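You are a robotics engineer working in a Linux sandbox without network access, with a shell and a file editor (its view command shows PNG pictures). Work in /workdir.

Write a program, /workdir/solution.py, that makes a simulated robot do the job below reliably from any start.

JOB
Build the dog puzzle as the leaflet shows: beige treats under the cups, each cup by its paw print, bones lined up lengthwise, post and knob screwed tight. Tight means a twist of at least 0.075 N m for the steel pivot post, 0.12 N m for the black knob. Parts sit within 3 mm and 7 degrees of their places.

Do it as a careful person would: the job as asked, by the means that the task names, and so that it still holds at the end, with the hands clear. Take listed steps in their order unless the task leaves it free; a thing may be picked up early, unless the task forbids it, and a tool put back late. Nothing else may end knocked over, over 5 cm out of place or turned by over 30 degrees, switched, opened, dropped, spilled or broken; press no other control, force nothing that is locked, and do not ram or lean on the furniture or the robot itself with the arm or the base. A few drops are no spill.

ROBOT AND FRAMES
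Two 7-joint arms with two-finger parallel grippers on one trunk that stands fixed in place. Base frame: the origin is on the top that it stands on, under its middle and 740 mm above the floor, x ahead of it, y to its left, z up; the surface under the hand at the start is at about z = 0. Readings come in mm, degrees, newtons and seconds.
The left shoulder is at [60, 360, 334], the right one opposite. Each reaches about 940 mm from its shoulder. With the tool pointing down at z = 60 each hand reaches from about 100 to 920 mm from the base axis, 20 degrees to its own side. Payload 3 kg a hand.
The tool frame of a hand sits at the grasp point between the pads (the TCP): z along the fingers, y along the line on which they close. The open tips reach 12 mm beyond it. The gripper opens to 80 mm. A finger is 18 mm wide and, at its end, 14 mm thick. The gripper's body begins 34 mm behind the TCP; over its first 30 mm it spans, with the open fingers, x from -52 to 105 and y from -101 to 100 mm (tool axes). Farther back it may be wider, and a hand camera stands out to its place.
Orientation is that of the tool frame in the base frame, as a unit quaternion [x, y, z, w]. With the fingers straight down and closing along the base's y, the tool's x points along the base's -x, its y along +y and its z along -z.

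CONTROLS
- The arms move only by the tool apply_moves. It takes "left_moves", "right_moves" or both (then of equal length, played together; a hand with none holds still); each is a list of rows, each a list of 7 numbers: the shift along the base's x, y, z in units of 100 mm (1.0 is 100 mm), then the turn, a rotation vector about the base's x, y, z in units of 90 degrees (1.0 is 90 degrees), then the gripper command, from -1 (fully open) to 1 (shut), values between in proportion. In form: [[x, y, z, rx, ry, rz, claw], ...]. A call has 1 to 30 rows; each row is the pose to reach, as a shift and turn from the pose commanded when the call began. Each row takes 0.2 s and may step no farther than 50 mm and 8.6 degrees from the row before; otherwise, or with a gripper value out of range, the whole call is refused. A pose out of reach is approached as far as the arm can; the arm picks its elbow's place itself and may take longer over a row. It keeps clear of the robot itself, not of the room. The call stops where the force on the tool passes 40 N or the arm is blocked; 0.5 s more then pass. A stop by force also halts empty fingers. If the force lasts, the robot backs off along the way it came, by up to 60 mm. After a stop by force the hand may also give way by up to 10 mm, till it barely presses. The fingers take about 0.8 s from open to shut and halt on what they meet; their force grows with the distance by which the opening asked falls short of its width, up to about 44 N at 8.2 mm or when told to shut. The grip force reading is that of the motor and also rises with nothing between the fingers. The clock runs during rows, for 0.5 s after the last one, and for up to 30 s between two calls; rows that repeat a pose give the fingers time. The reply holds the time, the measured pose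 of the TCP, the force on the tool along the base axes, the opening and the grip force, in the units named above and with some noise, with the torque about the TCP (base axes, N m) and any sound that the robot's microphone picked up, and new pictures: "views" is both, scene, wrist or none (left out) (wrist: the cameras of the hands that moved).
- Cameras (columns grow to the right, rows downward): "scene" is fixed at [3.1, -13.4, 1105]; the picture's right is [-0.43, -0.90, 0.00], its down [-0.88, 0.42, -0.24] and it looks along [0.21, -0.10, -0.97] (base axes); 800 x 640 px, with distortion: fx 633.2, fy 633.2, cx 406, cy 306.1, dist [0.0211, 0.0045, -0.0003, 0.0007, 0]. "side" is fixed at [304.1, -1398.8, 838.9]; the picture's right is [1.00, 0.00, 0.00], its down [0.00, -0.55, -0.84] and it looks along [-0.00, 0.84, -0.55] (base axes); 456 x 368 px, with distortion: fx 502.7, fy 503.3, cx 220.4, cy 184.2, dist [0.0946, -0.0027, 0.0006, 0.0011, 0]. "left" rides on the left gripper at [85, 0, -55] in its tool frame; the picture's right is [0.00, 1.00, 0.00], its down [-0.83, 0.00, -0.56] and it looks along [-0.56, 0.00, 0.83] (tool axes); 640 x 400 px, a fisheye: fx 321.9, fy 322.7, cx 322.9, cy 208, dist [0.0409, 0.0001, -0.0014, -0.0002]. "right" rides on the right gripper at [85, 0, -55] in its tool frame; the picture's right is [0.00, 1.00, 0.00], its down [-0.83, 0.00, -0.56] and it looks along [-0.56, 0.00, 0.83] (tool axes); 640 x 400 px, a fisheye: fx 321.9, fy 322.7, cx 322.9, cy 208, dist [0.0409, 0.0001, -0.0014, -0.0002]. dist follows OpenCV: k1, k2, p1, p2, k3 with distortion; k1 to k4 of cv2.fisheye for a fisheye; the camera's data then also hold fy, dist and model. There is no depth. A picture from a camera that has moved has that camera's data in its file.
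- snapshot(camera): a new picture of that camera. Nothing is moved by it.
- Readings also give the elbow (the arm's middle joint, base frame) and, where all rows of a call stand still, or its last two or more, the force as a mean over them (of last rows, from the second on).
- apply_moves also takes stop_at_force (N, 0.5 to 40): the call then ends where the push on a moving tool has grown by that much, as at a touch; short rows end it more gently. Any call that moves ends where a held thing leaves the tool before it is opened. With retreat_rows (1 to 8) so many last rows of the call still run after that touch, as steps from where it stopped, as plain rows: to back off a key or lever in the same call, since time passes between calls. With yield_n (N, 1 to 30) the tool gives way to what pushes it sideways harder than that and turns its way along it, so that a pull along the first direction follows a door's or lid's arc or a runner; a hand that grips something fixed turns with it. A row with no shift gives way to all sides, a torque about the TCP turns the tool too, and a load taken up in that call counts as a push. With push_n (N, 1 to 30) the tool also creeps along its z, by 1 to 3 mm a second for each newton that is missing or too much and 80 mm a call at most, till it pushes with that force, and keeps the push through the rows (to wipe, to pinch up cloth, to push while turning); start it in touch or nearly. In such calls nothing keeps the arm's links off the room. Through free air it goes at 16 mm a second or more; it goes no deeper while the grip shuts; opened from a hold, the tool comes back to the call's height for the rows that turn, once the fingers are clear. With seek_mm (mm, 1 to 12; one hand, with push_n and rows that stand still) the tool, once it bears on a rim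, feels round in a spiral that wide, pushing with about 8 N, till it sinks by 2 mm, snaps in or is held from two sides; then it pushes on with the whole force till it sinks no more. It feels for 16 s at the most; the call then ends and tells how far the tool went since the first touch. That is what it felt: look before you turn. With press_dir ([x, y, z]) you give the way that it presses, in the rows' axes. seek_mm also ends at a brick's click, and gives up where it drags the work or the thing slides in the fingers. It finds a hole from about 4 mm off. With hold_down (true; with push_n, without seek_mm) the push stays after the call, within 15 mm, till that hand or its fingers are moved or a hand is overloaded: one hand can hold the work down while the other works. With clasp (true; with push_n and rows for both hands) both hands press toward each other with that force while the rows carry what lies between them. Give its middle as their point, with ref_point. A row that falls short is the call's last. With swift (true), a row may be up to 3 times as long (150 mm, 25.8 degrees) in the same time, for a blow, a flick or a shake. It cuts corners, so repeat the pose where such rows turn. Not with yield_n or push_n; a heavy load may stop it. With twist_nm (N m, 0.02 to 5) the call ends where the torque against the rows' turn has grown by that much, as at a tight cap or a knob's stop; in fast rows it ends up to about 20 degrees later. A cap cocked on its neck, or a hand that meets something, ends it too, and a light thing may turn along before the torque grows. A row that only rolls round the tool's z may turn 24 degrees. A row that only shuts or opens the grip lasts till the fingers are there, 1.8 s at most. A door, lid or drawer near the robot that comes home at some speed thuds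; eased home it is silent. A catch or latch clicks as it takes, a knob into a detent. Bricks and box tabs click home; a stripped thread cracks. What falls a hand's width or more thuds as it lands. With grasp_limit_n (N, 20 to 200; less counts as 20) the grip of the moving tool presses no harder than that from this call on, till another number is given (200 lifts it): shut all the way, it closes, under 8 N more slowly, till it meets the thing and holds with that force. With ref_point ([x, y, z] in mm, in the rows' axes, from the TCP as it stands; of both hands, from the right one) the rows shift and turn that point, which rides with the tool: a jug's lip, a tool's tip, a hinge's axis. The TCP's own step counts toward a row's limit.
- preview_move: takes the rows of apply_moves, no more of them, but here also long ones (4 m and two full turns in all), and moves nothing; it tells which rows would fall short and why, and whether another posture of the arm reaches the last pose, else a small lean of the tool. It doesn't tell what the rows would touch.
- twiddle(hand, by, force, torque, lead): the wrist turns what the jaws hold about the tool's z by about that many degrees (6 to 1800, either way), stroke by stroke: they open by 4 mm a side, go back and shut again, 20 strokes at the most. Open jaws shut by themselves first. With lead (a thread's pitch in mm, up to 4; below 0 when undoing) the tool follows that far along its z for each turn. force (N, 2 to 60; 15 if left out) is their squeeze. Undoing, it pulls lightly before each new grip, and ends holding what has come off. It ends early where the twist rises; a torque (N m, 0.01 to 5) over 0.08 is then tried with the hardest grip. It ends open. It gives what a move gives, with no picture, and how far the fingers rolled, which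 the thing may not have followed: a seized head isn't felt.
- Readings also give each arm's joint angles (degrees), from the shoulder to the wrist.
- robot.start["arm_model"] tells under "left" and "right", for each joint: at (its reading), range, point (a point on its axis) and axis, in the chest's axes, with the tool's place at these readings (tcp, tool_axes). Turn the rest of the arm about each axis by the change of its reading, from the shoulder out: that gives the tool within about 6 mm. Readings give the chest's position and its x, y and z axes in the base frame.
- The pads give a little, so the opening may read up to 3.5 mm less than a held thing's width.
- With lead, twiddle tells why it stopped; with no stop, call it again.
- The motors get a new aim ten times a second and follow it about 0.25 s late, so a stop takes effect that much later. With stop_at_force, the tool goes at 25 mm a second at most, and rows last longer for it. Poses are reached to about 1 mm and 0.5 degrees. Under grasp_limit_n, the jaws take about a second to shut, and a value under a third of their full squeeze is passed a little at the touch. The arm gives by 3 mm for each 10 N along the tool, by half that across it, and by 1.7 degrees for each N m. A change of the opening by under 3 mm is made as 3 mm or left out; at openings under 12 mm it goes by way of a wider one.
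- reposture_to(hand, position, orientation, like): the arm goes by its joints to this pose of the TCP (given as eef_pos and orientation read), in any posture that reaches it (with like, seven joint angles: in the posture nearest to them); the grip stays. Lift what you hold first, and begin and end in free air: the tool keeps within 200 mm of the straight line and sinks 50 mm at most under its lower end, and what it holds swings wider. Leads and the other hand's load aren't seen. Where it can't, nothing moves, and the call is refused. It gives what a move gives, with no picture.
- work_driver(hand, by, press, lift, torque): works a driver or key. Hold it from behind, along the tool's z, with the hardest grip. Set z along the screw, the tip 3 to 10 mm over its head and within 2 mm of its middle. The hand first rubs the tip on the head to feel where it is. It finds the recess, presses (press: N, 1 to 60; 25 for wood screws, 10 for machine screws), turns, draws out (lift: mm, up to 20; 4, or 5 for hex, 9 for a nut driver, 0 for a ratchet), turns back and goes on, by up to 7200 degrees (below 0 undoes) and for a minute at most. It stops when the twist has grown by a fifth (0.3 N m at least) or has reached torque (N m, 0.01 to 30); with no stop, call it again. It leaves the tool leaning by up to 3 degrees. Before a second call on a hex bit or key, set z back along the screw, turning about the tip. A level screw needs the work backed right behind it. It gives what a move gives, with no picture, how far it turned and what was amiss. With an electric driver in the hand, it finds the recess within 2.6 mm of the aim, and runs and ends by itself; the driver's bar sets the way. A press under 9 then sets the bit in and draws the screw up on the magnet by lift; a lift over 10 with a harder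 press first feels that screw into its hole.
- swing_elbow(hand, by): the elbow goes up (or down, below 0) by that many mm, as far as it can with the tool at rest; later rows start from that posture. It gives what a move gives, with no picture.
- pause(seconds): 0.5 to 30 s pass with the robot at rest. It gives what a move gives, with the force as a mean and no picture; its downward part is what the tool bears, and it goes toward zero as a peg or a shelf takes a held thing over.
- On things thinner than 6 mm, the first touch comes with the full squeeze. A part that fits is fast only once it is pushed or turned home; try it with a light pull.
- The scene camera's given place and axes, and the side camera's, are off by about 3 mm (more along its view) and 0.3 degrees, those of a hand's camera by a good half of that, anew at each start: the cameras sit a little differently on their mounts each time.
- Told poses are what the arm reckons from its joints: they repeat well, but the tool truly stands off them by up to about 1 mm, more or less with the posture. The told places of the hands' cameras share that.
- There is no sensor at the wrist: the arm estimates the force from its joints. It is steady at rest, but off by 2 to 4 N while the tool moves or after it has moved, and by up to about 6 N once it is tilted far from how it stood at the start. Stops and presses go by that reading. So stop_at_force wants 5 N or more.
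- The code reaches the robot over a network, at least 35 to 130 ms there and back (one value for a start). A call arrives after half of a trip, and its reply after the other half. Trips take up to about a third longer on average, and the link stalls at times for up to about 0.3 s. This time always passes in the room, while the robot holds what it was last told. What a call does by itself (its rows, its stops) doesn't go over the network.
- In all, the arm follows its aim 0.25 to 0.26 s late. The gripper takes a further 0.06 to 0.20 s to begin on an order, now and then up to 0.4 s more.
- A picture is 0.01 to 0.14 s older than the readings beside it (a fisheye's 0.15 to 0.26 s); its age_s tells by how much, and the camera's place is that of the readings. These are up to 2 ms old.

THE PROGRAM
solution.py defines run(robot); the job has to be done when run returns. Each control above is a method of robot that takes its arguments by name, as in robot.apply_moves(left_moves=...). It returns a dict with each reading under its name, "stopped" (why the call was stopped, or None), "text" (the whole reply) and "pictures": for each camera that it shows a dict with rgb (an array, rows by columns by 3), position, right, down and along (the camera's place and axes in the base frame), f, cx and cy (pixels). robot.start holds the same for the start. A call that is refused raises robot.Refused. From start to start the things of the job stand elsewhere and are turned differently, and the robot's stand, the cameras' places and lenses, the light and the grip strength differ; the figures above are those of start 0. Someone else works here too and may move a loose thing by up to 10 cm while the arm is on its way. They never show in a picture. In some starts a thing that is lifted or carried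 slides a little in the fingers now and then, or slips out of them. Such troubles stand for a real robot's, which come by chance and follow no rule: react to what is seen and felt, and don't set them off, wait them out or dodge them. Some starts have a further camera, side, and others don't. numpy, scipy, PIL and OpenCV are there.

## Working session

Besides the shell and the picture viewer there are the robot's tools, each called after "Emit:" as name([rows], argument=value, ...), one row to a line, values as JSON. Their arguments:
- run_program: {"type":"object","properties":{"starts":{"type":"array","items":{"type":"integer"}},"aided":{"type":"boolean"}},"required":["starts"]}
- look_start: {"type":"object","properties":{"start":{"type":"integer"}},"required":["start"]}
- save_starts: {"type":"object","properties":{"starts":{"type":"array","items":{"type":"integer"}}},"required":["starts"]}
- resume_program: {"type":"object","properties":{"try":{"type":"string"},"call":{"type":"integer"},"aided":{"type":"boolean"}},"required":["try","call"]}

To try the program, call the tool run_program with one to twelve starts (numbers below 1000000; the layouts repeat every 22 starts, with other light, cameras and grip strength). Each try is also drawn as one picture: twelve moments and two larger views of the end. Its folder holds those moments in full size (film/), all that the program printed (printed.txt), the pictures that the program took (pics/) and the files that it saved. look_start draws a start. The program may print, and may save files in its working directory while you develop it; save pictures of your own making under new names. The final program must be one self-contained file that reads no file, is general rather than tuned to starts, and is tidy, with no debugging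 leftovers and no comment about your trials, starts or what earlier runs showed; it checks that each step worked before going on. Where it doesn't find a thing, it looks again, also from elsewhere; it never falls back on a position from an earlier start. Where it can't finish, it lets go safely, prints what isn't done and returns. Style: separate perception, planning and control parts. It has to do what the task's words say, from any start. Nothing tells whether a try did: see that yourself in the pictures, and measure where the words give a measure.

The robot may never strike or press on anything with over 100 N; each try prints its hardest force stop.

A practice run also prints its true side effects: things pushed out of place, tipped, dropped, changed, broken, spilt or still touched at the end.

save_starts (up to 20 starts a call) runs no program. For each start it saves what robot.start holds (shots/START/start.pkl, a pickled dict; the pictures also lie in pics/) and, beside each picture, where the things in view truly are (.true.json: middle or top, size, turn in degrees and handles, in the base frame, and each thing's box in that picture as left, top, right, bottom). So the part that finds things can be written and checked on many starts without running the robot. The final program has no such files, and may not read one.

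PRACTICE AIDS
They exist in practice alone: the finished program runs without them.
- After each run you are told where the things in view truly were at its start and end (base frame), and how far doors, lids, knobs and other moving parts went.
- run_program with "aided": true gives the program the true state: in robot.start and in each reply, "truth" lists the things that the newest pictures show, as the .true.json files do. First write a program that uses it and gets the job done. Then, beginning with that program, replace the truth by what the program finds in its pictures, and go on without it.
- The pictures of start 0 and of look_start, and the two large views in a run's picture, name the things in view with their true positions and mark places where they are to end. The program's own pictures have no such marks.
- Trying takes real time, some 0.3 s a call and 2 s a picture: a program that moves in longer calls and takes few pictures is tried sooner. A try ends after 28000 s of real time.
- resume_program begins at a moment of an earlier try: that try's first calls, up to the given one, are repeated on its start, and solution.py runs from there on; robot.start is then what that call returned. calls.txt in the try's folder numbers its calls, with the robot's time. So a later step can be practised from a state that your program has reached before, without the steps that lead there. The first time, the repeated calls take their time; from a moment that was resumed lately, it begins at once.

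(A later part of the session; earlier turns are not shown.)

```bash
cd /workdir && ls && cat mk.sh && wc -l src/*.py && cat src/a_parts.py
```

```text
dev
mk.sh
pics
runs
shots
solution.py
src
start0
tmp
#!/bin/sh
cd /workdir && cat src/a_parts.py src/b_see.py src/c_kin.py src/d_plan.py src/e_control.py src/f_job.py > tmp/core.py && cat tmp/core.py dev/harness.py > solution.py && python3 -c "import solution" && wc -l tmp/core.py
  283 src/a_parts.py
  377 src/b_see.py
  165 src/c_kin.py
  223 src/d_plan.py
  177 src/e_control.py
  350 src/f_job.py
 1575 total
"""Build the dog puzzle of the leaflet with a two-armed robot.

The file has five parts: geometry and the catalogue of parts, perception,
planning, control, and the job itself.  Lengths are in mm, angles in degrees,
and a pose is a 4 x 4 matrix in the robot's base frame.
"""
import copy
import itertools
import re
from dataclasses import dataclass

import cv2
import numpy as np
from scipy.spatial.transform import Rotation

# =============================================================================
# Geometry and the catalogue of parts
# =============================================================================

UP = np.array([0.0, 0.0, 1.0])


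def frame(place=(0, 0, 0), turn=(0, 0, 0)):
    """The pose with this origin and this rotation vector."""
    pose = np.eye(4)
    pose[:3, :3] = Rotation.from_rotvec(np.asarray(turn, float), degrees=True).as_matrix()
    pose[:3, 3] = place
    return pose


def upright(place, yaw=0.0):
    return frame(place, (0, 0, yaw))


def shifted(pose, by):
    """The pose moved along the base's axes."""
    return frame(by) @ pose


def carry(pose, points):
    """Points given in the axes of a pose, in the axes that the pose is given in."""
    return np.asarray(points, float) @ pose[:3, :3].T + pose[:3, 3]


def raised(pose, by):
    return shifted(pose, by * UP)


def inverse(pose):
    return np.linalg.inv(pose)


def origin(pose):
    return pose[..., :3, 3]


def yaw_of(pose):
    return np.degrees(np.arctan2(pose[1, 0], pose[0, 0]))


def tilt_of(pose):
    return np.degrees(np.arccos(np.clip(pose[2, 2], -1, 1)))


def motion(pose, other):
    """The shift and the rotation vector, in the base's axes, that lead from one pose to the other."""
    return origin(other) - origin(pose), Rotation.from_matrix(other[:3, :3] @ pose[:3, :3].T).as_rotvec(degrees=True)


def between(pose, other, share):
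    shift, turn = motion(pose, other)
    return frame(origin(pose) + share * shift, share * turn) @ frame(-origin(pose)) @ pose


def stepped(start, poses, step, turn):
    """The way from the start through the poses, in steps of at most this many mm and degrees."""
    way = []
    for pose in poses:
        shift, twist = motion(start, pose)
        count = int(np.ceil(max(length(shift) / step, length(twist) / turn, 0.1)))
        way += [between(start, pose, (k + 1) / count) for k in range(count)]
        start = pose
    return way


def wrapped(angle, period=360.0):
    return (angle + period / 2) % period - period / 2


def length(vectors):
    return np.linalg.norm(vectors, axis=-1)


def unit(vectors):
    return vectors / (length(vectors)[..., None] + 1e-12)


def apart(pose, other):
    """The level distance between two poses."""
    return length(origin(pose)[..., :2] - origin(other)[..., :2])


def lattice(*axes):
    """All combinations of the values on these axes, one to a row."""
    return np.stack(np.meshgrid(*axes, indexing="ij"), -1).reshape(-1, len(axes)).astype(float)


def oval(middle, half_x, half_y, count):
    angle = np.linspace(0, 2 * np.pi, count, endpoint=False)
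    return np.add(middle, np.stack([half_x * np.cos(angle), half_y * np.sin(angle)], 1))


def circle(radius, count=32, middle=(0, 0)):
    return oval(middle, radius, radius, count)


def mirrored(quarter, spacing):
    """The closed outline of which this is the quarter from +x round to +y, evenly sampled."""
    half = np.vstack([quarter, np.multiply(quarter, (-1, 1))[::-1]])
    loop = np.vstack([half, -half, half[:1]])
    run = np.r_[0, np.cumsum(length(np.diff(loop, axis=0)))]
    at = np.linspace(0, run[-1], int(run[-1] / spacing), endpoint=False)
    return np.stack([np.interp(at, run, loop[:, 0]), np.interp(at, run, loop[:, 1])], 1)


def lifted(loop, z):
    return np.c_[loop, np.full(len(loop), float(z))]


def traced(loop, z):
    """The points of a level loop, with its direction at each of them."""
    return np.c_[lifted(loop, z), lifted(unit(np.roll(loop, -1, 0) - np.roll(loop, 1, 0)), 0)]


class Shape:
    """A solid that stands on its origin.  It knows its outline from above and its visible edges."""

    def __init__(self, outline, height, holes, period):
        self.outline, self.height, self.period = outline, height, period
        self.radius = length(outline).max()
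        step = max(3.0, self.radius / 9)
        axis = np.arange(-np.ceil(self.radius / step), np.ceil(self.radius / step) + 1) * step
        cells = lattice(axis, axis)
        depth = self.depth(cells)
        for middle, radius in holes:
            depth = np.minimum(depth, length(cells - middle) - radius)
        outward = traced(outline, 0)[:, [4, 3]] * (1, -1)
        self.face = cells[depth > 1]
        self.halo = np.vstack([outline + gap * outward for gap in (4, 7)])[::1 + len(outline) // 50]

    def depth(self, points):
        """How far inside the outline these points lie; below 0 outside."""
        loop = self.outline.astype(np.float32)
        return np.array([cv2.pointPolygonTest(loop, (float(x), float(y)), True) for x, y in points[:, :2]])


class Turned(Shape):
    """A solid of revolution: (radius, z) from its foot up, and the bore in its top."""

    def __init__(self, profile, bore=0.0):
        self.profile = np.array(profile, float)
        radii, heights = self.profile.T
        super().__init__(circle(radii.max()), heights[-1], [((0, 0), bore)] if bore else [], 0)
        self.bore, self.level = bore, heights[radii == radii.max()].mean()
        self.rims = np.vstack([traced(circle(r, 40), z) for r, z in self.profile]
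                              + ([traced(circle(bore, 24), self.height)] if bore else []))
        levels = np.union1d(heights, np.arange(0, self.height, 8.0))
        self.skin = np.vstack([lifted(circle(self.radius_at(z), 16), z) for z in levels])

    def radius_at(self, z):
        return np.interp(z, self.profile[:, 1], self.profile[:, 0], left=0, right=0)

    def edges(self, eye):
        """Points and directions of the rims and flanks that show from this place."""
        lines = [self.rims]
        bearing, distance = np.arctan2(eye[1], eye[0]), length(eye[:2]) + 1e-6
        for (r0, z0), (r1, z1) in zip(self.profile[:-1], self.profile[1:]):
            graze = (r0 + (r1 - r0) / (z1 - z0) * (eye[2] - z0)) / distance
            if abs(graze) < 1:
                count = max(2, int((z1 - z0) / 3))
                share = (np.arange(count)[:, None] + 0.5) / count
                for angle in (bearing - np.arccos(graze), bearing + np.arccos(graze)):
                    low, high = (np.array([r * np.cos(angle), r * np.sin(angle), z]) for r, z in ((r0, z0), (r1, z1)))
                    lines.append(np.c_[low + share * (high - low), np.tile(unit(high - low), (count, 1))])
        lines = np.vstack(lines)
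        sight = lines[:, None, :3] + unit(eye - lines[:, :3])[:, None] * np.arange(0.5, 50, 0.8)[:, None]
        return lines[~(length(sight[..., :2]) < self.radius_at(sight[..., 2]) - 0.15).any(1)]


class Slab(Shape):
    """A flat part: a quarter of its outline, its thickness, and the holes and prints on its top."""

    def __init__(self, quarter, height, holes=(), prints=(), period=180):
        super().__init__(mirrored(quarter, max(3.0, np.max(quarter) / 24)), height, holes, period)
        self.level = height
        self.foot = traced(self.outline, 0)
        loops = [self.outline, *(circle(radius, 32, middle) for middle, radius in holes), *prints]
        self.top = np.vstack([traced(loop, height) for loop in loops])
        self.skin = np.vstack([lifted(self.outline[::2], z) for z in (0, height / 2)]
                              + [lifted(self.outline, height), lifted(self.face, height)])

    def edges(self, eye):
        outward = self.foot[:, [4, 3]] * (1, -1)
        facing = (unit(eye - self.foot[:, :3])[:, :2] * outward).sum(1) > 0.2
        return np.vstack([self.top, self.foot[facing][::3]])


@dataclass(frozen=True)
class Tint:
    """The ranges of a surface's hue, saturation and brightness; the last is counted from the table's."""
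    hue: tuple
    saturation: tuple
    light: tuple = (-3, 3)


@dataclass(frozen=True, eq=False)
class Kind:
    """A sort of part: its looks, how many there are, and how it is held."""
    name: str
    shape: Shape
    tint: Tint
    count: int = 1
    grip_width: float = 0.0     # between the pads
    tip_height: float = 0.0     # of the finger tips over the part's foot
    grip_force: float = 200.0


BOARD_TOP = 30.0
WELLS = lattice((-122, 122), (-42, 42))
PAWS = lattice((-78, 78), (-58, 58))
PAW_PAD = np.array([0, -5.2])
PAW_TOES = ((-10.2, 2.2), (-3.8, 7.5), (3.8, 7.5), (10.2, 2.2))
PAW_PRINTS = ([oval(paw + PAW_PAD, 6.9, 5.7, 16) for paw in PAWS]
              + [oval(paw + toe, 2.6, 3.6, 8) for paw in PAWS for toe in PAW_TOES])
POCKETS = np.array([(-51.0, 0.0), (51.0, 0.0)])

BOARD_QUARTER = [(162, 0), *(circle(14, 24, (148, 68))[:7]), (0, 82)]
BOARD_HOLES = [((0, 0), 4.0), *((well, 25.5) for well in WELLS)]
BONE_QUARTER = [(72.5, 0), (75, 12), (75.5, 19), (74, 23), (70, 26), (62, 28.5), (52, 29), (20, 17), (0, 17)]
BONE_BORE = ((0, 0), 6.5)
LOBE, LOBE_WIDTH = 57.0, 58.0       # where a bone is widest

BARE_BOARD = Slab(BOARD_QUARTER, BOARD_TOP, BOARD_HOLES)
PRINTED_BOARD = Slab(BOARD_QUARTER, BOARD_TOP, BOARD_HOLES, PAW_PRINTS)
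TREAT = Turned([(12.5, 0), (12.5, 12), (10.6, 14.8)])
CUP = Turned([(25, 0), (25, 15.8), (22, 24.2), (11, 31.7), (11, 48), (8, 51.3)])
TREAT_BONE = Slab(BONE_QUARTER, 20, [BONE_BORE, *((pocket, 16.0) for pocket in POCKETS)])

WOOD = Tint((57, 77), (0.15, 0.7), (-0.7, 1.5))
BOARD = Kind("board", BARE_BOARD, WOOD)
BLOCK = Kind("post's block", Slab([(25, 0), (25, 25), (0, 25)], 30, period=90), WOOD)
POST = Kind("post", Turned([(4, 0), (4, 11.8), (6, 12), (6, 101.8), (4, 102), (4, 113.4)]), WOOD, 1, 12, 72)
BEIGE = Kind("beige treat", TREAT, Tint((62, 81), (0.25, 0.8), (-0.45, 1.5)), 4, 25, 4, 20)
BROWN = Kind("brown treat", TREAT, Tint((34, 57), (0.25, 0.72), (-1.7, -0.1)), 4, 25, 4, 20)
CUPS = (Kind("red cup", CUP, Tint((23, 41), (0.64, 2.5)), 1, 22, 33),
        Kind("yellow cup", CUP, Tint((73, 90), (0.64, 2.5)), 1, 22, 33),
        Kind("green cup", CUP, Tint((120, 160), (0.28, 1.5)), 1, 22, 33),
        Kind("blue cup", CUP, Tint((232, 256), (0.5, 2.0)), 1, 22, 33))
SPACER = Kind("spacer", Turned([(16, 0), (16, 14)], 6.3), Tint((0, 360), (0, 0.13), (-0.4, 1.5)), 1, 32, 3)
COLLAR = Kind("collar", Turned([(12, 0), (12, 14)], 6.3), Tint((62, 92), (0.33, 1.6), (-2.2, 2)), 1, 24, 3)
KNOB = Kind("knob", Turned([(16.6, 0), (16.6, 21.3), (11.7, 29)]), Tint((0, 360), (0, 0.19), (-2.5, -0.25)), 1, 33, 4)
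ORANGE = Kind("orange bone", TREAT_BONE, Tint((50, 68), (0.42, 1.3), (-0.5, 1.5)), 1, 34, 5)
TEAL = Kind("teal bone", TREAT_BONE, Tint((195, 220), (0.2, 1.3), (-0.7, 1.5)), 1, 34, 5)
WHITE = Kind("white bone", Slab(BONE_QUARTER, 14, [BONE_BORE]), Tint((0, 360), (0, 0.16), (0.3, 2.0)), 1, 34, 3)
LOOSE_KINDS = (ORANGE, TEAL, WHITE, BLOCK, *CUPS, BEIGE, BROWN, SPACER, COLLAR, KNOB)

POST_IN_BLOCK = 6.2     # the height of its lower end
POST_TOP = 131.5        # when it is screwed in
THREAD_PITCH = 1.25


@dataclass(eq=False)
class Part:
    """One part, where it was last seen, and how convincingly."""
    kind: Kind
    pose: np.ndarray
    score: float = 1.0

    @property
    def skin(self):
        return carry(self.pose, self.kind.shape.skin)
```

```bash
cd /workdir && cat src/b_see.py
```

```text
# =============================================================================
# Perception
# =============================================================================

TABLE_CHROMA = np.array([-0.13, -0.22])     # of the blue table in white light
TABLE_AREA = np.array([(-40.0, -800.0), (740.0, 800.0)])
OPPONENT = np.array([[1 / 3, 1 / 3, 1 / 3], [0.707, -0.707, 0], [0.408, 0.408, -0.816]], np.float32).T
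NO_MOUNT_ERROR = np.zeros(6)
FAR = 3000.0


def sample(image, pixels):
    """The image's values at these (column, row) places; 0 outside it."""
    flat = np.asarray(pixels, np.float32).reshape(-1, 2)
    rows = -(-len(flat) // 1024)
    grid = np.resize(flat, (max(rows, 1), 1024, 2))
    values = cv2.remap(image, grid, None, cv2.INTER_LINEAR)
    return values.reshape(-1, *image.shape[2:])[:len(flat)].reshape(*np.shape(pixels)[:-1], *image.shape[2:])


def within(values, limits, softness):
    """1 inside the limits, falling softly to 0 outside them."""
    return np.clip(np.minimum(values - limits[0], limits[1] - values) / softness + 0.5, 0, 1)


class View:
    """One picture: its lens, its colours, and how far each pixel sees before a known thing is in the way."""

    def __init__(self, picture, mount=NO_MOUNT_ERROR, cast=None):
        self.told = np.eye(4)
        self.told[:3, :3] = Rotation.from_matrix(
            np.array([picture["right"], picture["down"], picture["along"]]).T).as_matrix()
        self.told[:3, 3] = picture["position"]
        self.remount(mount)
        self.focal = np.array([picture["f"], picture.get("fy", picture["f"])])
        self.middle = np.array([picture["cx"], picture["cy"]])
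        self.bend = np.asarray(picture.get("dist", np.zeros(5)), float)
        self.fisheye = picture.get("model") == "fisheye"
        rgb = np.asarray(picture["rgb"], np.float32)
        self.sharp = cv2.GaussianBlur(rgb, (0, 0), 0.7) @ OPPONENT
        self.logs = np.log(cv2.GaussianBlur(rgb, (0, 0), 1.0) + 6) @ OPPONENT
        self.grain = np.median(self.contrast(self.sharp[::4, 2:], self.sharp[::4, :-2]))
        self.clear = np.zeros(rgb.shape[:2], np.float32)
        self.clear[3:-3, 3:-3] = FAR
        self.cast = cast
        self._colours = None

    def remount(self, mount):
        """Correct the camera's told place by a shift and a turn in its own axes."""
        self.mount = np.array(mount, float)
        self.pose = self.told @ frame(mount[:3], mount[3:])
        self.eye = origin(self.pose)

    def project(self, points):
        local = (points - self.eye) @ self.pose[:3, :3]
        radial = length(local[..., :2]) + 1e-9
        if self.fisheye:
            angle = np.arctan2(radial, local[..., 2])
            spread = angle * np.polyval([*self.bend[::-1], 1], angle ** 2)
        else:
            slope = radial / np.maximum(local[..., 2], 1)
            spread = slope * np.polyval([self.bend[1], self.bend[0], 1], np.minimum(slope ** 2, 2))
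        return local[..., :2] * (spread / radial)[..., None] * self.focal + self.middle

    def scale(self, points):
        """Pixels to a millimetre at these points."""
        return self.focal[0] / length(points - self.eye)

    def screen(self, outline, distance):
        mask = cv2.fillConvexPoly(np.zeros(self.clear.shape, np.uint8), cv2.convexHull(np.rint(outline).astype(np.int32)), 1)
        np.minimum(self.clear, distance, out=self.clear, where=mask > 0)

    def cover(self, points):
        """Rule out what lies behind the solid that these points span."""
        ahead = points[(points - self.eye) @ self.pose[:3, 2] > 1]
        if len(ahead) > 2:
            self.screen(self.project(ahead), length(ahead - self.eye).min() - 15)

    def cover_balls(self, middles, radii):
        for middle, radius in zip(middles, radii):
            if (middle - self.eye) @ self.pose[:3, 2] > radius:
                self.screen(circle(1.1 * radius * self.scale(middle) + 2, 16, self.project(middle)),
                            length(middle - self.eye) - radius)

    def without(self, solids):
        """This view with what lies behind these solids ruled out."""
        view = copy.copy(self)
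        view.clear = self.clear.copy()
        for points in solids:
            view.cover(points)
        return view

    def shows(self, points):
        return sample(self.clear, np.rint(self.project(points))) > length(points - self.eye)

    @staticmethod
    def contrast(one, other):
        return length((one - other) * (1, 1.3, 1.3)) / ((one[..., 0] + other[..., 0]) / 2 + 20)

    def find_cast(self):
        """The camera's colour cast, told from the table, which fills most of a view from high up."""
        spots = lifted(lattice(np.arange(150, 500, 8), np.arange(-400, 400, 8)), 0)
        chroma = sample(self.logs, self.project(spots[self.shows(spots)]))[:, 1:]
        bluish = chroma[chroma[:, 1] < np.percentile(chroma[:, 1], 60)]
        return np.median(bluish, 0) - TABLE_CHROMA

    @property
    def colours(self):
        """Hue, saturation and brightness over that of the table near by, and how like the table each pixel is."""
        if self._colours is None:
            if self.cast is None:
                self.cast = self.find_cast()
            chroma = (self.logs[..., 1:] - self.cast).astype(np.float32)
            table = within(length(chroma - TABLE_CHROMA), (-1, 0.14), 0.06).astype(np.float32) * (self.clear == FAR)
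            small = cv2.resize(np.dstack([table * self.logs[..., 0], table]), None, fx=0.25, fy=0.25,
                               interpolation=cv2.INTER_AREA)
            sums = (cv2.GaussianBlur(small, (0, 0), 6) + 0.02 * cv2.GaussianBlur(small, (0, 0), 25)
                    + 1e-4 * small.mean((0, 1)) + 1e-8 * np.float32([self.logs[..., 0].mean() - 0.3, 1]))
            ground = cv2.resize(sums[..., 0] / sums[..., 1], table.shape[::-1])
            hue = np.degrees(np.arctan2(chroma[..., 1], chroma[..., 0])) % 360
            self._colours = hue, length(chroma), self.logs[..., 0] - ground, table
        return self._colours

    def likeness(self, tint):
        """For each pixel, how well it agrees with a tint, from 0 to 1."""
        hue, saturation, light, _ = self.colours
        like = within(saturation, (tint.saturation[0] or -1, tint.saturation[1]), 0.08) * within(light, tint.light, 0.25)
        return like * within(hue, tint.hue, 8) if tint.hue != (0, 360) else like

    def plan(self, image, area, z, cell):
        """The image laid out on a level plane (x down the rows), and where that plane is in sight."""
        xs, ys = (np.arange(low, high, cell) for low, high in area.T)
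        points = lifted(lattice(xs, ys), z).reshape(len(xs), len(ys), 3)
        seen = self.shows(points)
        return sample(image.astype(np.float32), self.project(points)) * seen, seen

    def find_edges(self, lines, reach):
        """Look across each line element for the nearest strong edge: its pixel, normal, offset and strength."""
        pixels = self.project(lines[:, :3])
        normals = unit(self.project(lines[:, :3] + 0.1 * lines[:, 3:]) - pixels)[:, ::-1] * (1, -1)
        span = np.ceil(np.clip(reach * np.median(self.scale(lines[:, :3])), 2, 24))
        steps = np.arange(-span - 1.5, span + 1.6, 0.5)
        strip = sample(self.sharp, pixels[:, None] + steps[:, None] * normals[:, None])
        slope, steps = self.contrast(strip[:, 4:], strip[:, :-4]), steps[2:-2]
        peaks = (slope[:, 1:-1] >= slope[:, :-2]) & (slope[:, 1:-1] >= slope[:, 2:])
        merit = slope[:, 1:-1] * peaks * np.exp(-0.5 * (steps[1:-1] / span) ** 2)
        best = merit.argmax(1) + 1
        before, peak, after = (slope[np.arange(len(lines)), best + k] for k in (-1, 0, 1))
        offsets = steps[best] + np.clip(0.25 * (before - after) / np.minimum(before - 2 * peak + after, -1e-9), -1, 1)
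        return pixels + offsets[:, None] * normals, normals, offsets, merit.max(1) / max(self.grain, 0.012)

    def visible_edges(self, shape, pose):
        """The edges of a shape that this view can show, in the shape's own axes, and their share of all."""
        lines = shape.edges(carry(inverse(pose), self.eye))
        shown = self.shows(carry(pose, lines[:, :3]))
        return lines[shown], shown.mean()


@dataclass
class Fit:
    pose: np.ndarray
    support: float      # the share of the edges in view that the picture bears out
    shown: float        # the share of the edges that is in view


def placed_lines(pose, lines):
    return np.c_[carry(pose, lines[:, :3]), lines[:, 3:] @ pose[:3, :3].T]


def align(views, shape, guess, slack, reaches=(3, 2, 1, 1), mount_slack=NO_MOUNT_ERROR):
    """Move a shape till its edges lie on those in the pictures.

    The slack says how far off the guess may be, along and about the shape's own
    axes.  With a mount slack, the views' common mounting error is solved for too.
    """
    sigma = np.r_[slack, mount_slack].astype(float)
    loose = np.flatnonzero(sigma)
    state, mounts = np.zeros(12), [view.mount for view in views]

    def settle(values):
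        if np.any(mount_slack):
            for view, mount in zip(views, mounts):
                view.remount(mount + values[6:])
        return guess @ frame(values[:3], values[3:6])

    def misses(values):
        pose = settle(values)
        return np.concatenate([((view.project(carry(pose, points)) - found) * normals).sum(1)
                               for view, points, found, normals in matches])

    for reach in reaches:
        pose, matches, trust = settle(state), [], []
        for view in views:
            lines, _ = view.visible_edges(shape, pose)
            if len(lines) > 5:
                found, normals, _, strength = view.find_edges(placed_lines(pose, lines), reach)
                matches.append((view, lines[:, :3], found, normals))
                trust.append(np.clip((strength - 1.5) / 6, 0, 1))
        if not matches:
            return Fit(guess, 0.0, 0.0)
        for _ in range(4):
            miss = misses(state)
            slopes = np.stack([(misses(state + 0.01 * np.eye(12)[k]) - miss) / 0.01 for k in loose], 1)
            weights = np.concatenate(trust) / (1 + (miss / max(0.6, 0.3 * reach)) ** 2)
            normal = slopes.T @ (slopes * weights[:, None]) + np.diag(sigma[loose] ** -2)
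            state[loose] -= np.linalg.solve(normal, slopes.T @ (weights * miss) + state[loose] / sigma[loose] ** 2)
    return check_fit(views, shape, settle(state))


def check_fit(views, shape, pose):
    """How well the pictures bear out a shape at this pose."""
    agreeing, shares = [np.zeros(0)], []
    for view in views:
        lines, share = view.visible_edges(shape, pose)
        shares.append(share)
        if len(lines) > 5:
            lines = placed_lines(pose, lines)
            _, _, offsets, strength = view.find_edges(lines, 1)
            agreeing.append((strength > 3) & (abs(offsets) < np.maximum(1.0, 0.6 * view.scale(lines[:, :3]))))
    agreeing = np.concatenate(agreeing)
    return Fit(pose, agreeing.sum() / max(len(agreeing), 12), float(np.mean(shares)))


def spot(view, kind, area=TABLE_AREA, foot=0.0, most=3):
    """Poses in the area at which a patch of the kind's colour has the kind's outline, the best first."""
    shape = kind.shape
    cell = 1.5 if shape.radius < 40 else 3.0
    area = area + np.array([[-1], [1]]) * (shape.radius + 10)
    like, seen = view.plan(view.likeness(kind.tint), area, foot + shape.level, cell)
    stride = int(np.ceil(shape.radius / 12 / cell))
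    seeds = np.argwhere(cv2.GaussianBlur(like, (0, 0), 8 / cell)[::stride, ::stride] > 0.15) * stride * cell + area[0]
    layers = np.dstack([like, seen.astype(np.float32)])

    def merits(guesses):
        turn = np.exp(1j * np.radians(guesses[:, 2:]))
        means = []
        for points in (shape.face, shape.halo):
            spots = turn * (points @ (1, 1j)) + ((guesses[:, :2] - area[0]) @ (1, 1j))[:, None]
            means.append(sample(layers, np.stack([spots.imag, spots.real], -1) / cell).mean(1).T)
        (face, face_seen), (halo, halo_seen) = means
        return face / np.maximum(face_seen, 0.75) - (halo + 0.3 * (1 - halo_seen))

    if not len(seeds):
        return []
    yaws = np.arange(0, shape.period, 10) if shape.period else [0]
    guesses = np.vstack([lifted(seeds, yaw) for yaw in yaws])
    scores = np.concatenate([merits(chunk) for chunk in np.array_split(guesses, 1 + len(guesses) // 2000)])
    nudges = lattice((-1, 0, 1), (-1, 0, 1), (-1, 0, 1) if shape.period else (0,))
    found = []
    while len(found) < most and scores.max() > 0.2:
        best = guesses[scores.argmax()]
        for step in (3, 3, 2, 1, 1):
            trials = best + step * nudges
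            best = trials[merits(trials).argmax()]
        found.append(Part(kind, upright((best[0], best[1], foot), best[2]), merits(best[None])[0]))
        scores[scores.argmax()] = 0
        scores[length(guesses[:, :2] - best[:2]) < 1.5 * shape.radius] = 0
    return found


def hollow(view, part):
    """Whether the middle of a round part's top is clearly darker than the ring round it."""
    middle, ring = (sample(view.logs, view.project(carry(part.pose, lifted(circle(radius), part.kind.shape.height))))
                    for radius in (2.5, 8.7))
    return ring[:, 0].mean() - middle[:, 0].mean() > 0.3


def sight(view, kind, area=TABLE_AREA, foot=0.0):
    """The parts of a kind in this view, found by their colour and borne out by their edges."""
    shape, parts = kind.shape, []
    slack = (5, 5, 2, 0.3, 0.3, 5) if kind is BOARD else (5, 5, 0, 0, 0, 5 if shape.period else 0)
    for part in spot(view, kind, area, foot, kind.count + 1):
        fit = align([view], shape, part.pose, slack, (12, 8, 5, 3, 1) if kind is BOARD else (3, 2, 1))
        part = Part(kind, upright((*origin(fit.pose)[:2], foot), yaw_of(fit.pose)), part.score * fit.support)
        if part.score > 0.25 and (shape.period or kind in CUPS or hollow(view, part) == bool(shape.bore)):
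            parts.append(part)
    return sorted(parts, key=lambda part: -part.score)


def around(pose, reach):
    return origin(pose)[:2] + np.array([[-reach], [reach]])


def overlap(part, other):
    """Whether two sightings claim the same place."""
    return any(a.kind.shape.depth(carry(inverse(a.pose), origin(b.pose))[None])[0] > -5
               for a, b in ((part, other), (other, part)))


def calibrate(views, board):
    """Solve for a hand camera's mounting error from views of the board at several turns of the wrist."""
    slack, mount_slack = (5, 5, 0.3, 0.3, 0.3, 3), (2, 2, 3, 0.3, 0.3, 0.3)
    pose = align(views, BARE_BOARD, board, slack, (8, 5, 3), mount_slack).pose
    pose = max((pose, pose @ upright((0, 0, 0), 180)), key=lambda pose: check_fit(views, PRINTED_BOARD, pose).support)
    return align(views, PRINTED_BOARD, pose, slack, (2, 1, 1), mount_slack)


def read_paws(views, board):
    """The cups in the order of the wells, as the colours of the paw prints beside the wells tell."""
    gaps = np.zeros((len(PAWS), len(CUPS)))
    for view, (k, paw) in itertools.product(views, enumerate(PAWS)):
        pad = carry(board, lifted(circle(2.5, 8, paw + PAW_PAD), BOARD_TOP))
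        if view.shows(pad).all():
            hue = np.median(sample(view.colours[0].astype(np.float32), view.project(pad)))
            gaps[k] += [abs(wrapped(hue - np.mean(cup.tint.hue))) for cup in CUPS]
    order = min(itertools.permutations(range(len(CUPS))), key=lambda order: gaps[range(len(PAWS)), order].sum())
    return [CUPS[k] for k in order]


def find_surroundings(views, board):
    """The table's left edge, and points on the leaflet, which leans back from where the table is lost from sight."""
    cell, area = 5.0, np.array([(150.0, -950.0), (780.0, 950.0)])
    xs, ys = (np.arange(low, high, cell) for low, high in area.T)
    table, seen = np.max([view.plan(view.colours[3], area, 0, cell) for view in views], 0)
    bare = (table > 0.5) | (seen == 0) & (xs > 450)[:, None]
    bare = cv2.morphologyEx(bare.astype(np.uint8), cv2.MORPH_OPEN, np.ones((4, 4)))
    corners = (carry(board, lifted(BARE_BOARD.outline, 0))[:, :2] - area[0]) / cell
    cv2.fillConvexPoly(bare, np.rint(corners[:, ::-1]).astype(np.int32), 1)
    bare = cv2.morphologyEx(bare, cv2.MORPH_CLOSE, np.ones((21, 21))) > 0
    across = np.flatnonzero(bare[xs < 450].mean(0) > 0.5)
    bare[xs < 450] = True
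    foot = np.array([(xs[np.argmin(bare[:, k])] - cell, ys[k]) for k in across[::2] if not bare[xs < 680, k].all()])
    lean = np.tan(np.radians(28))
    leaflet = [lifted(foot.reshape(-1, 2) + (z * lean, 0), z) for z in np.arange(0, 275, 15)]
    return ys[across[-1]], np.vstack(leaflet)


class World:
    """What is known of the table: the board, the loose parts, the fitted parts and the things round them."""

    def __init__(self, board, left_edge, leaflet):
        self.board = Part(BOARD, board)
        self.left_edge, self.leaflet = left_edge, leaflet
        self.loose, self.fitted = [], []
        self.post_in_block = True

    def move_board(self, pose):
        pose = upright((*origin(pose)[:2], 0), yaw_of(pose))
        for part in self.fitted:
            part.pose = pose @ inverse(self.board.pose) @ part.pose
        self.board.pose = pose

    def standing_posts(self):
        return [Part(POST, raised(part.pose, POST_IN_BLOCK))
                for part in self.loose if part.kind is BLOCK and self.post_in_block]

    def parts(self):
        return [self.board, *self.fitted, *self.loose, *self.standing_posts()]

    def best(self, kind):
        """The most convincing loose parts of a kind, as many as there can be."""
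        if kind is POST:
            return [Part(POST, raised(block.pose, POST_IN_BLOCK)) for block in self.best(BLOCK)]
        return sorted((part for part in self.loose if part.kind is kind), key=lambda part: -part.score)[:kind.count]

    def forget(self, part):
        self.loose = [other for other in self.loose if other is not part]

    def observe(self, view, area=TABLE_AREA):
        """Bring the loose parts in an area up to date with a view."""
        table = view.colours[3]
        view = view.without([self.leaflet, self.board.skin, *(part.skin for part in self.fitted)])
        seen = []
        for part in sorted((part for kind in LOOSE_KINDS for part in sight(view, kind, area)), key=lambda p: -p.score):
            if not any(overlap(part, other) for other in seen):
                seen.append(part)
        for old in list(self.loose):
            face = carry(old.pose, lifted(old.kind.shape.face, old.kind.shape.level))
            rivals = [new for new in seen if overlap(old, new)]
            gone = view.shows(face).mean() > 0.7 and sample(table, view.project(face)).mean() > 0.6
            if gone or any(new.score > (0.6 if new.kind is old.kind else 0.9) * old.score for new in rivals):
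                self.forget(old)
            else:
                seen = [new for new in seen if new not in rivals]
        self.loose += seen
```

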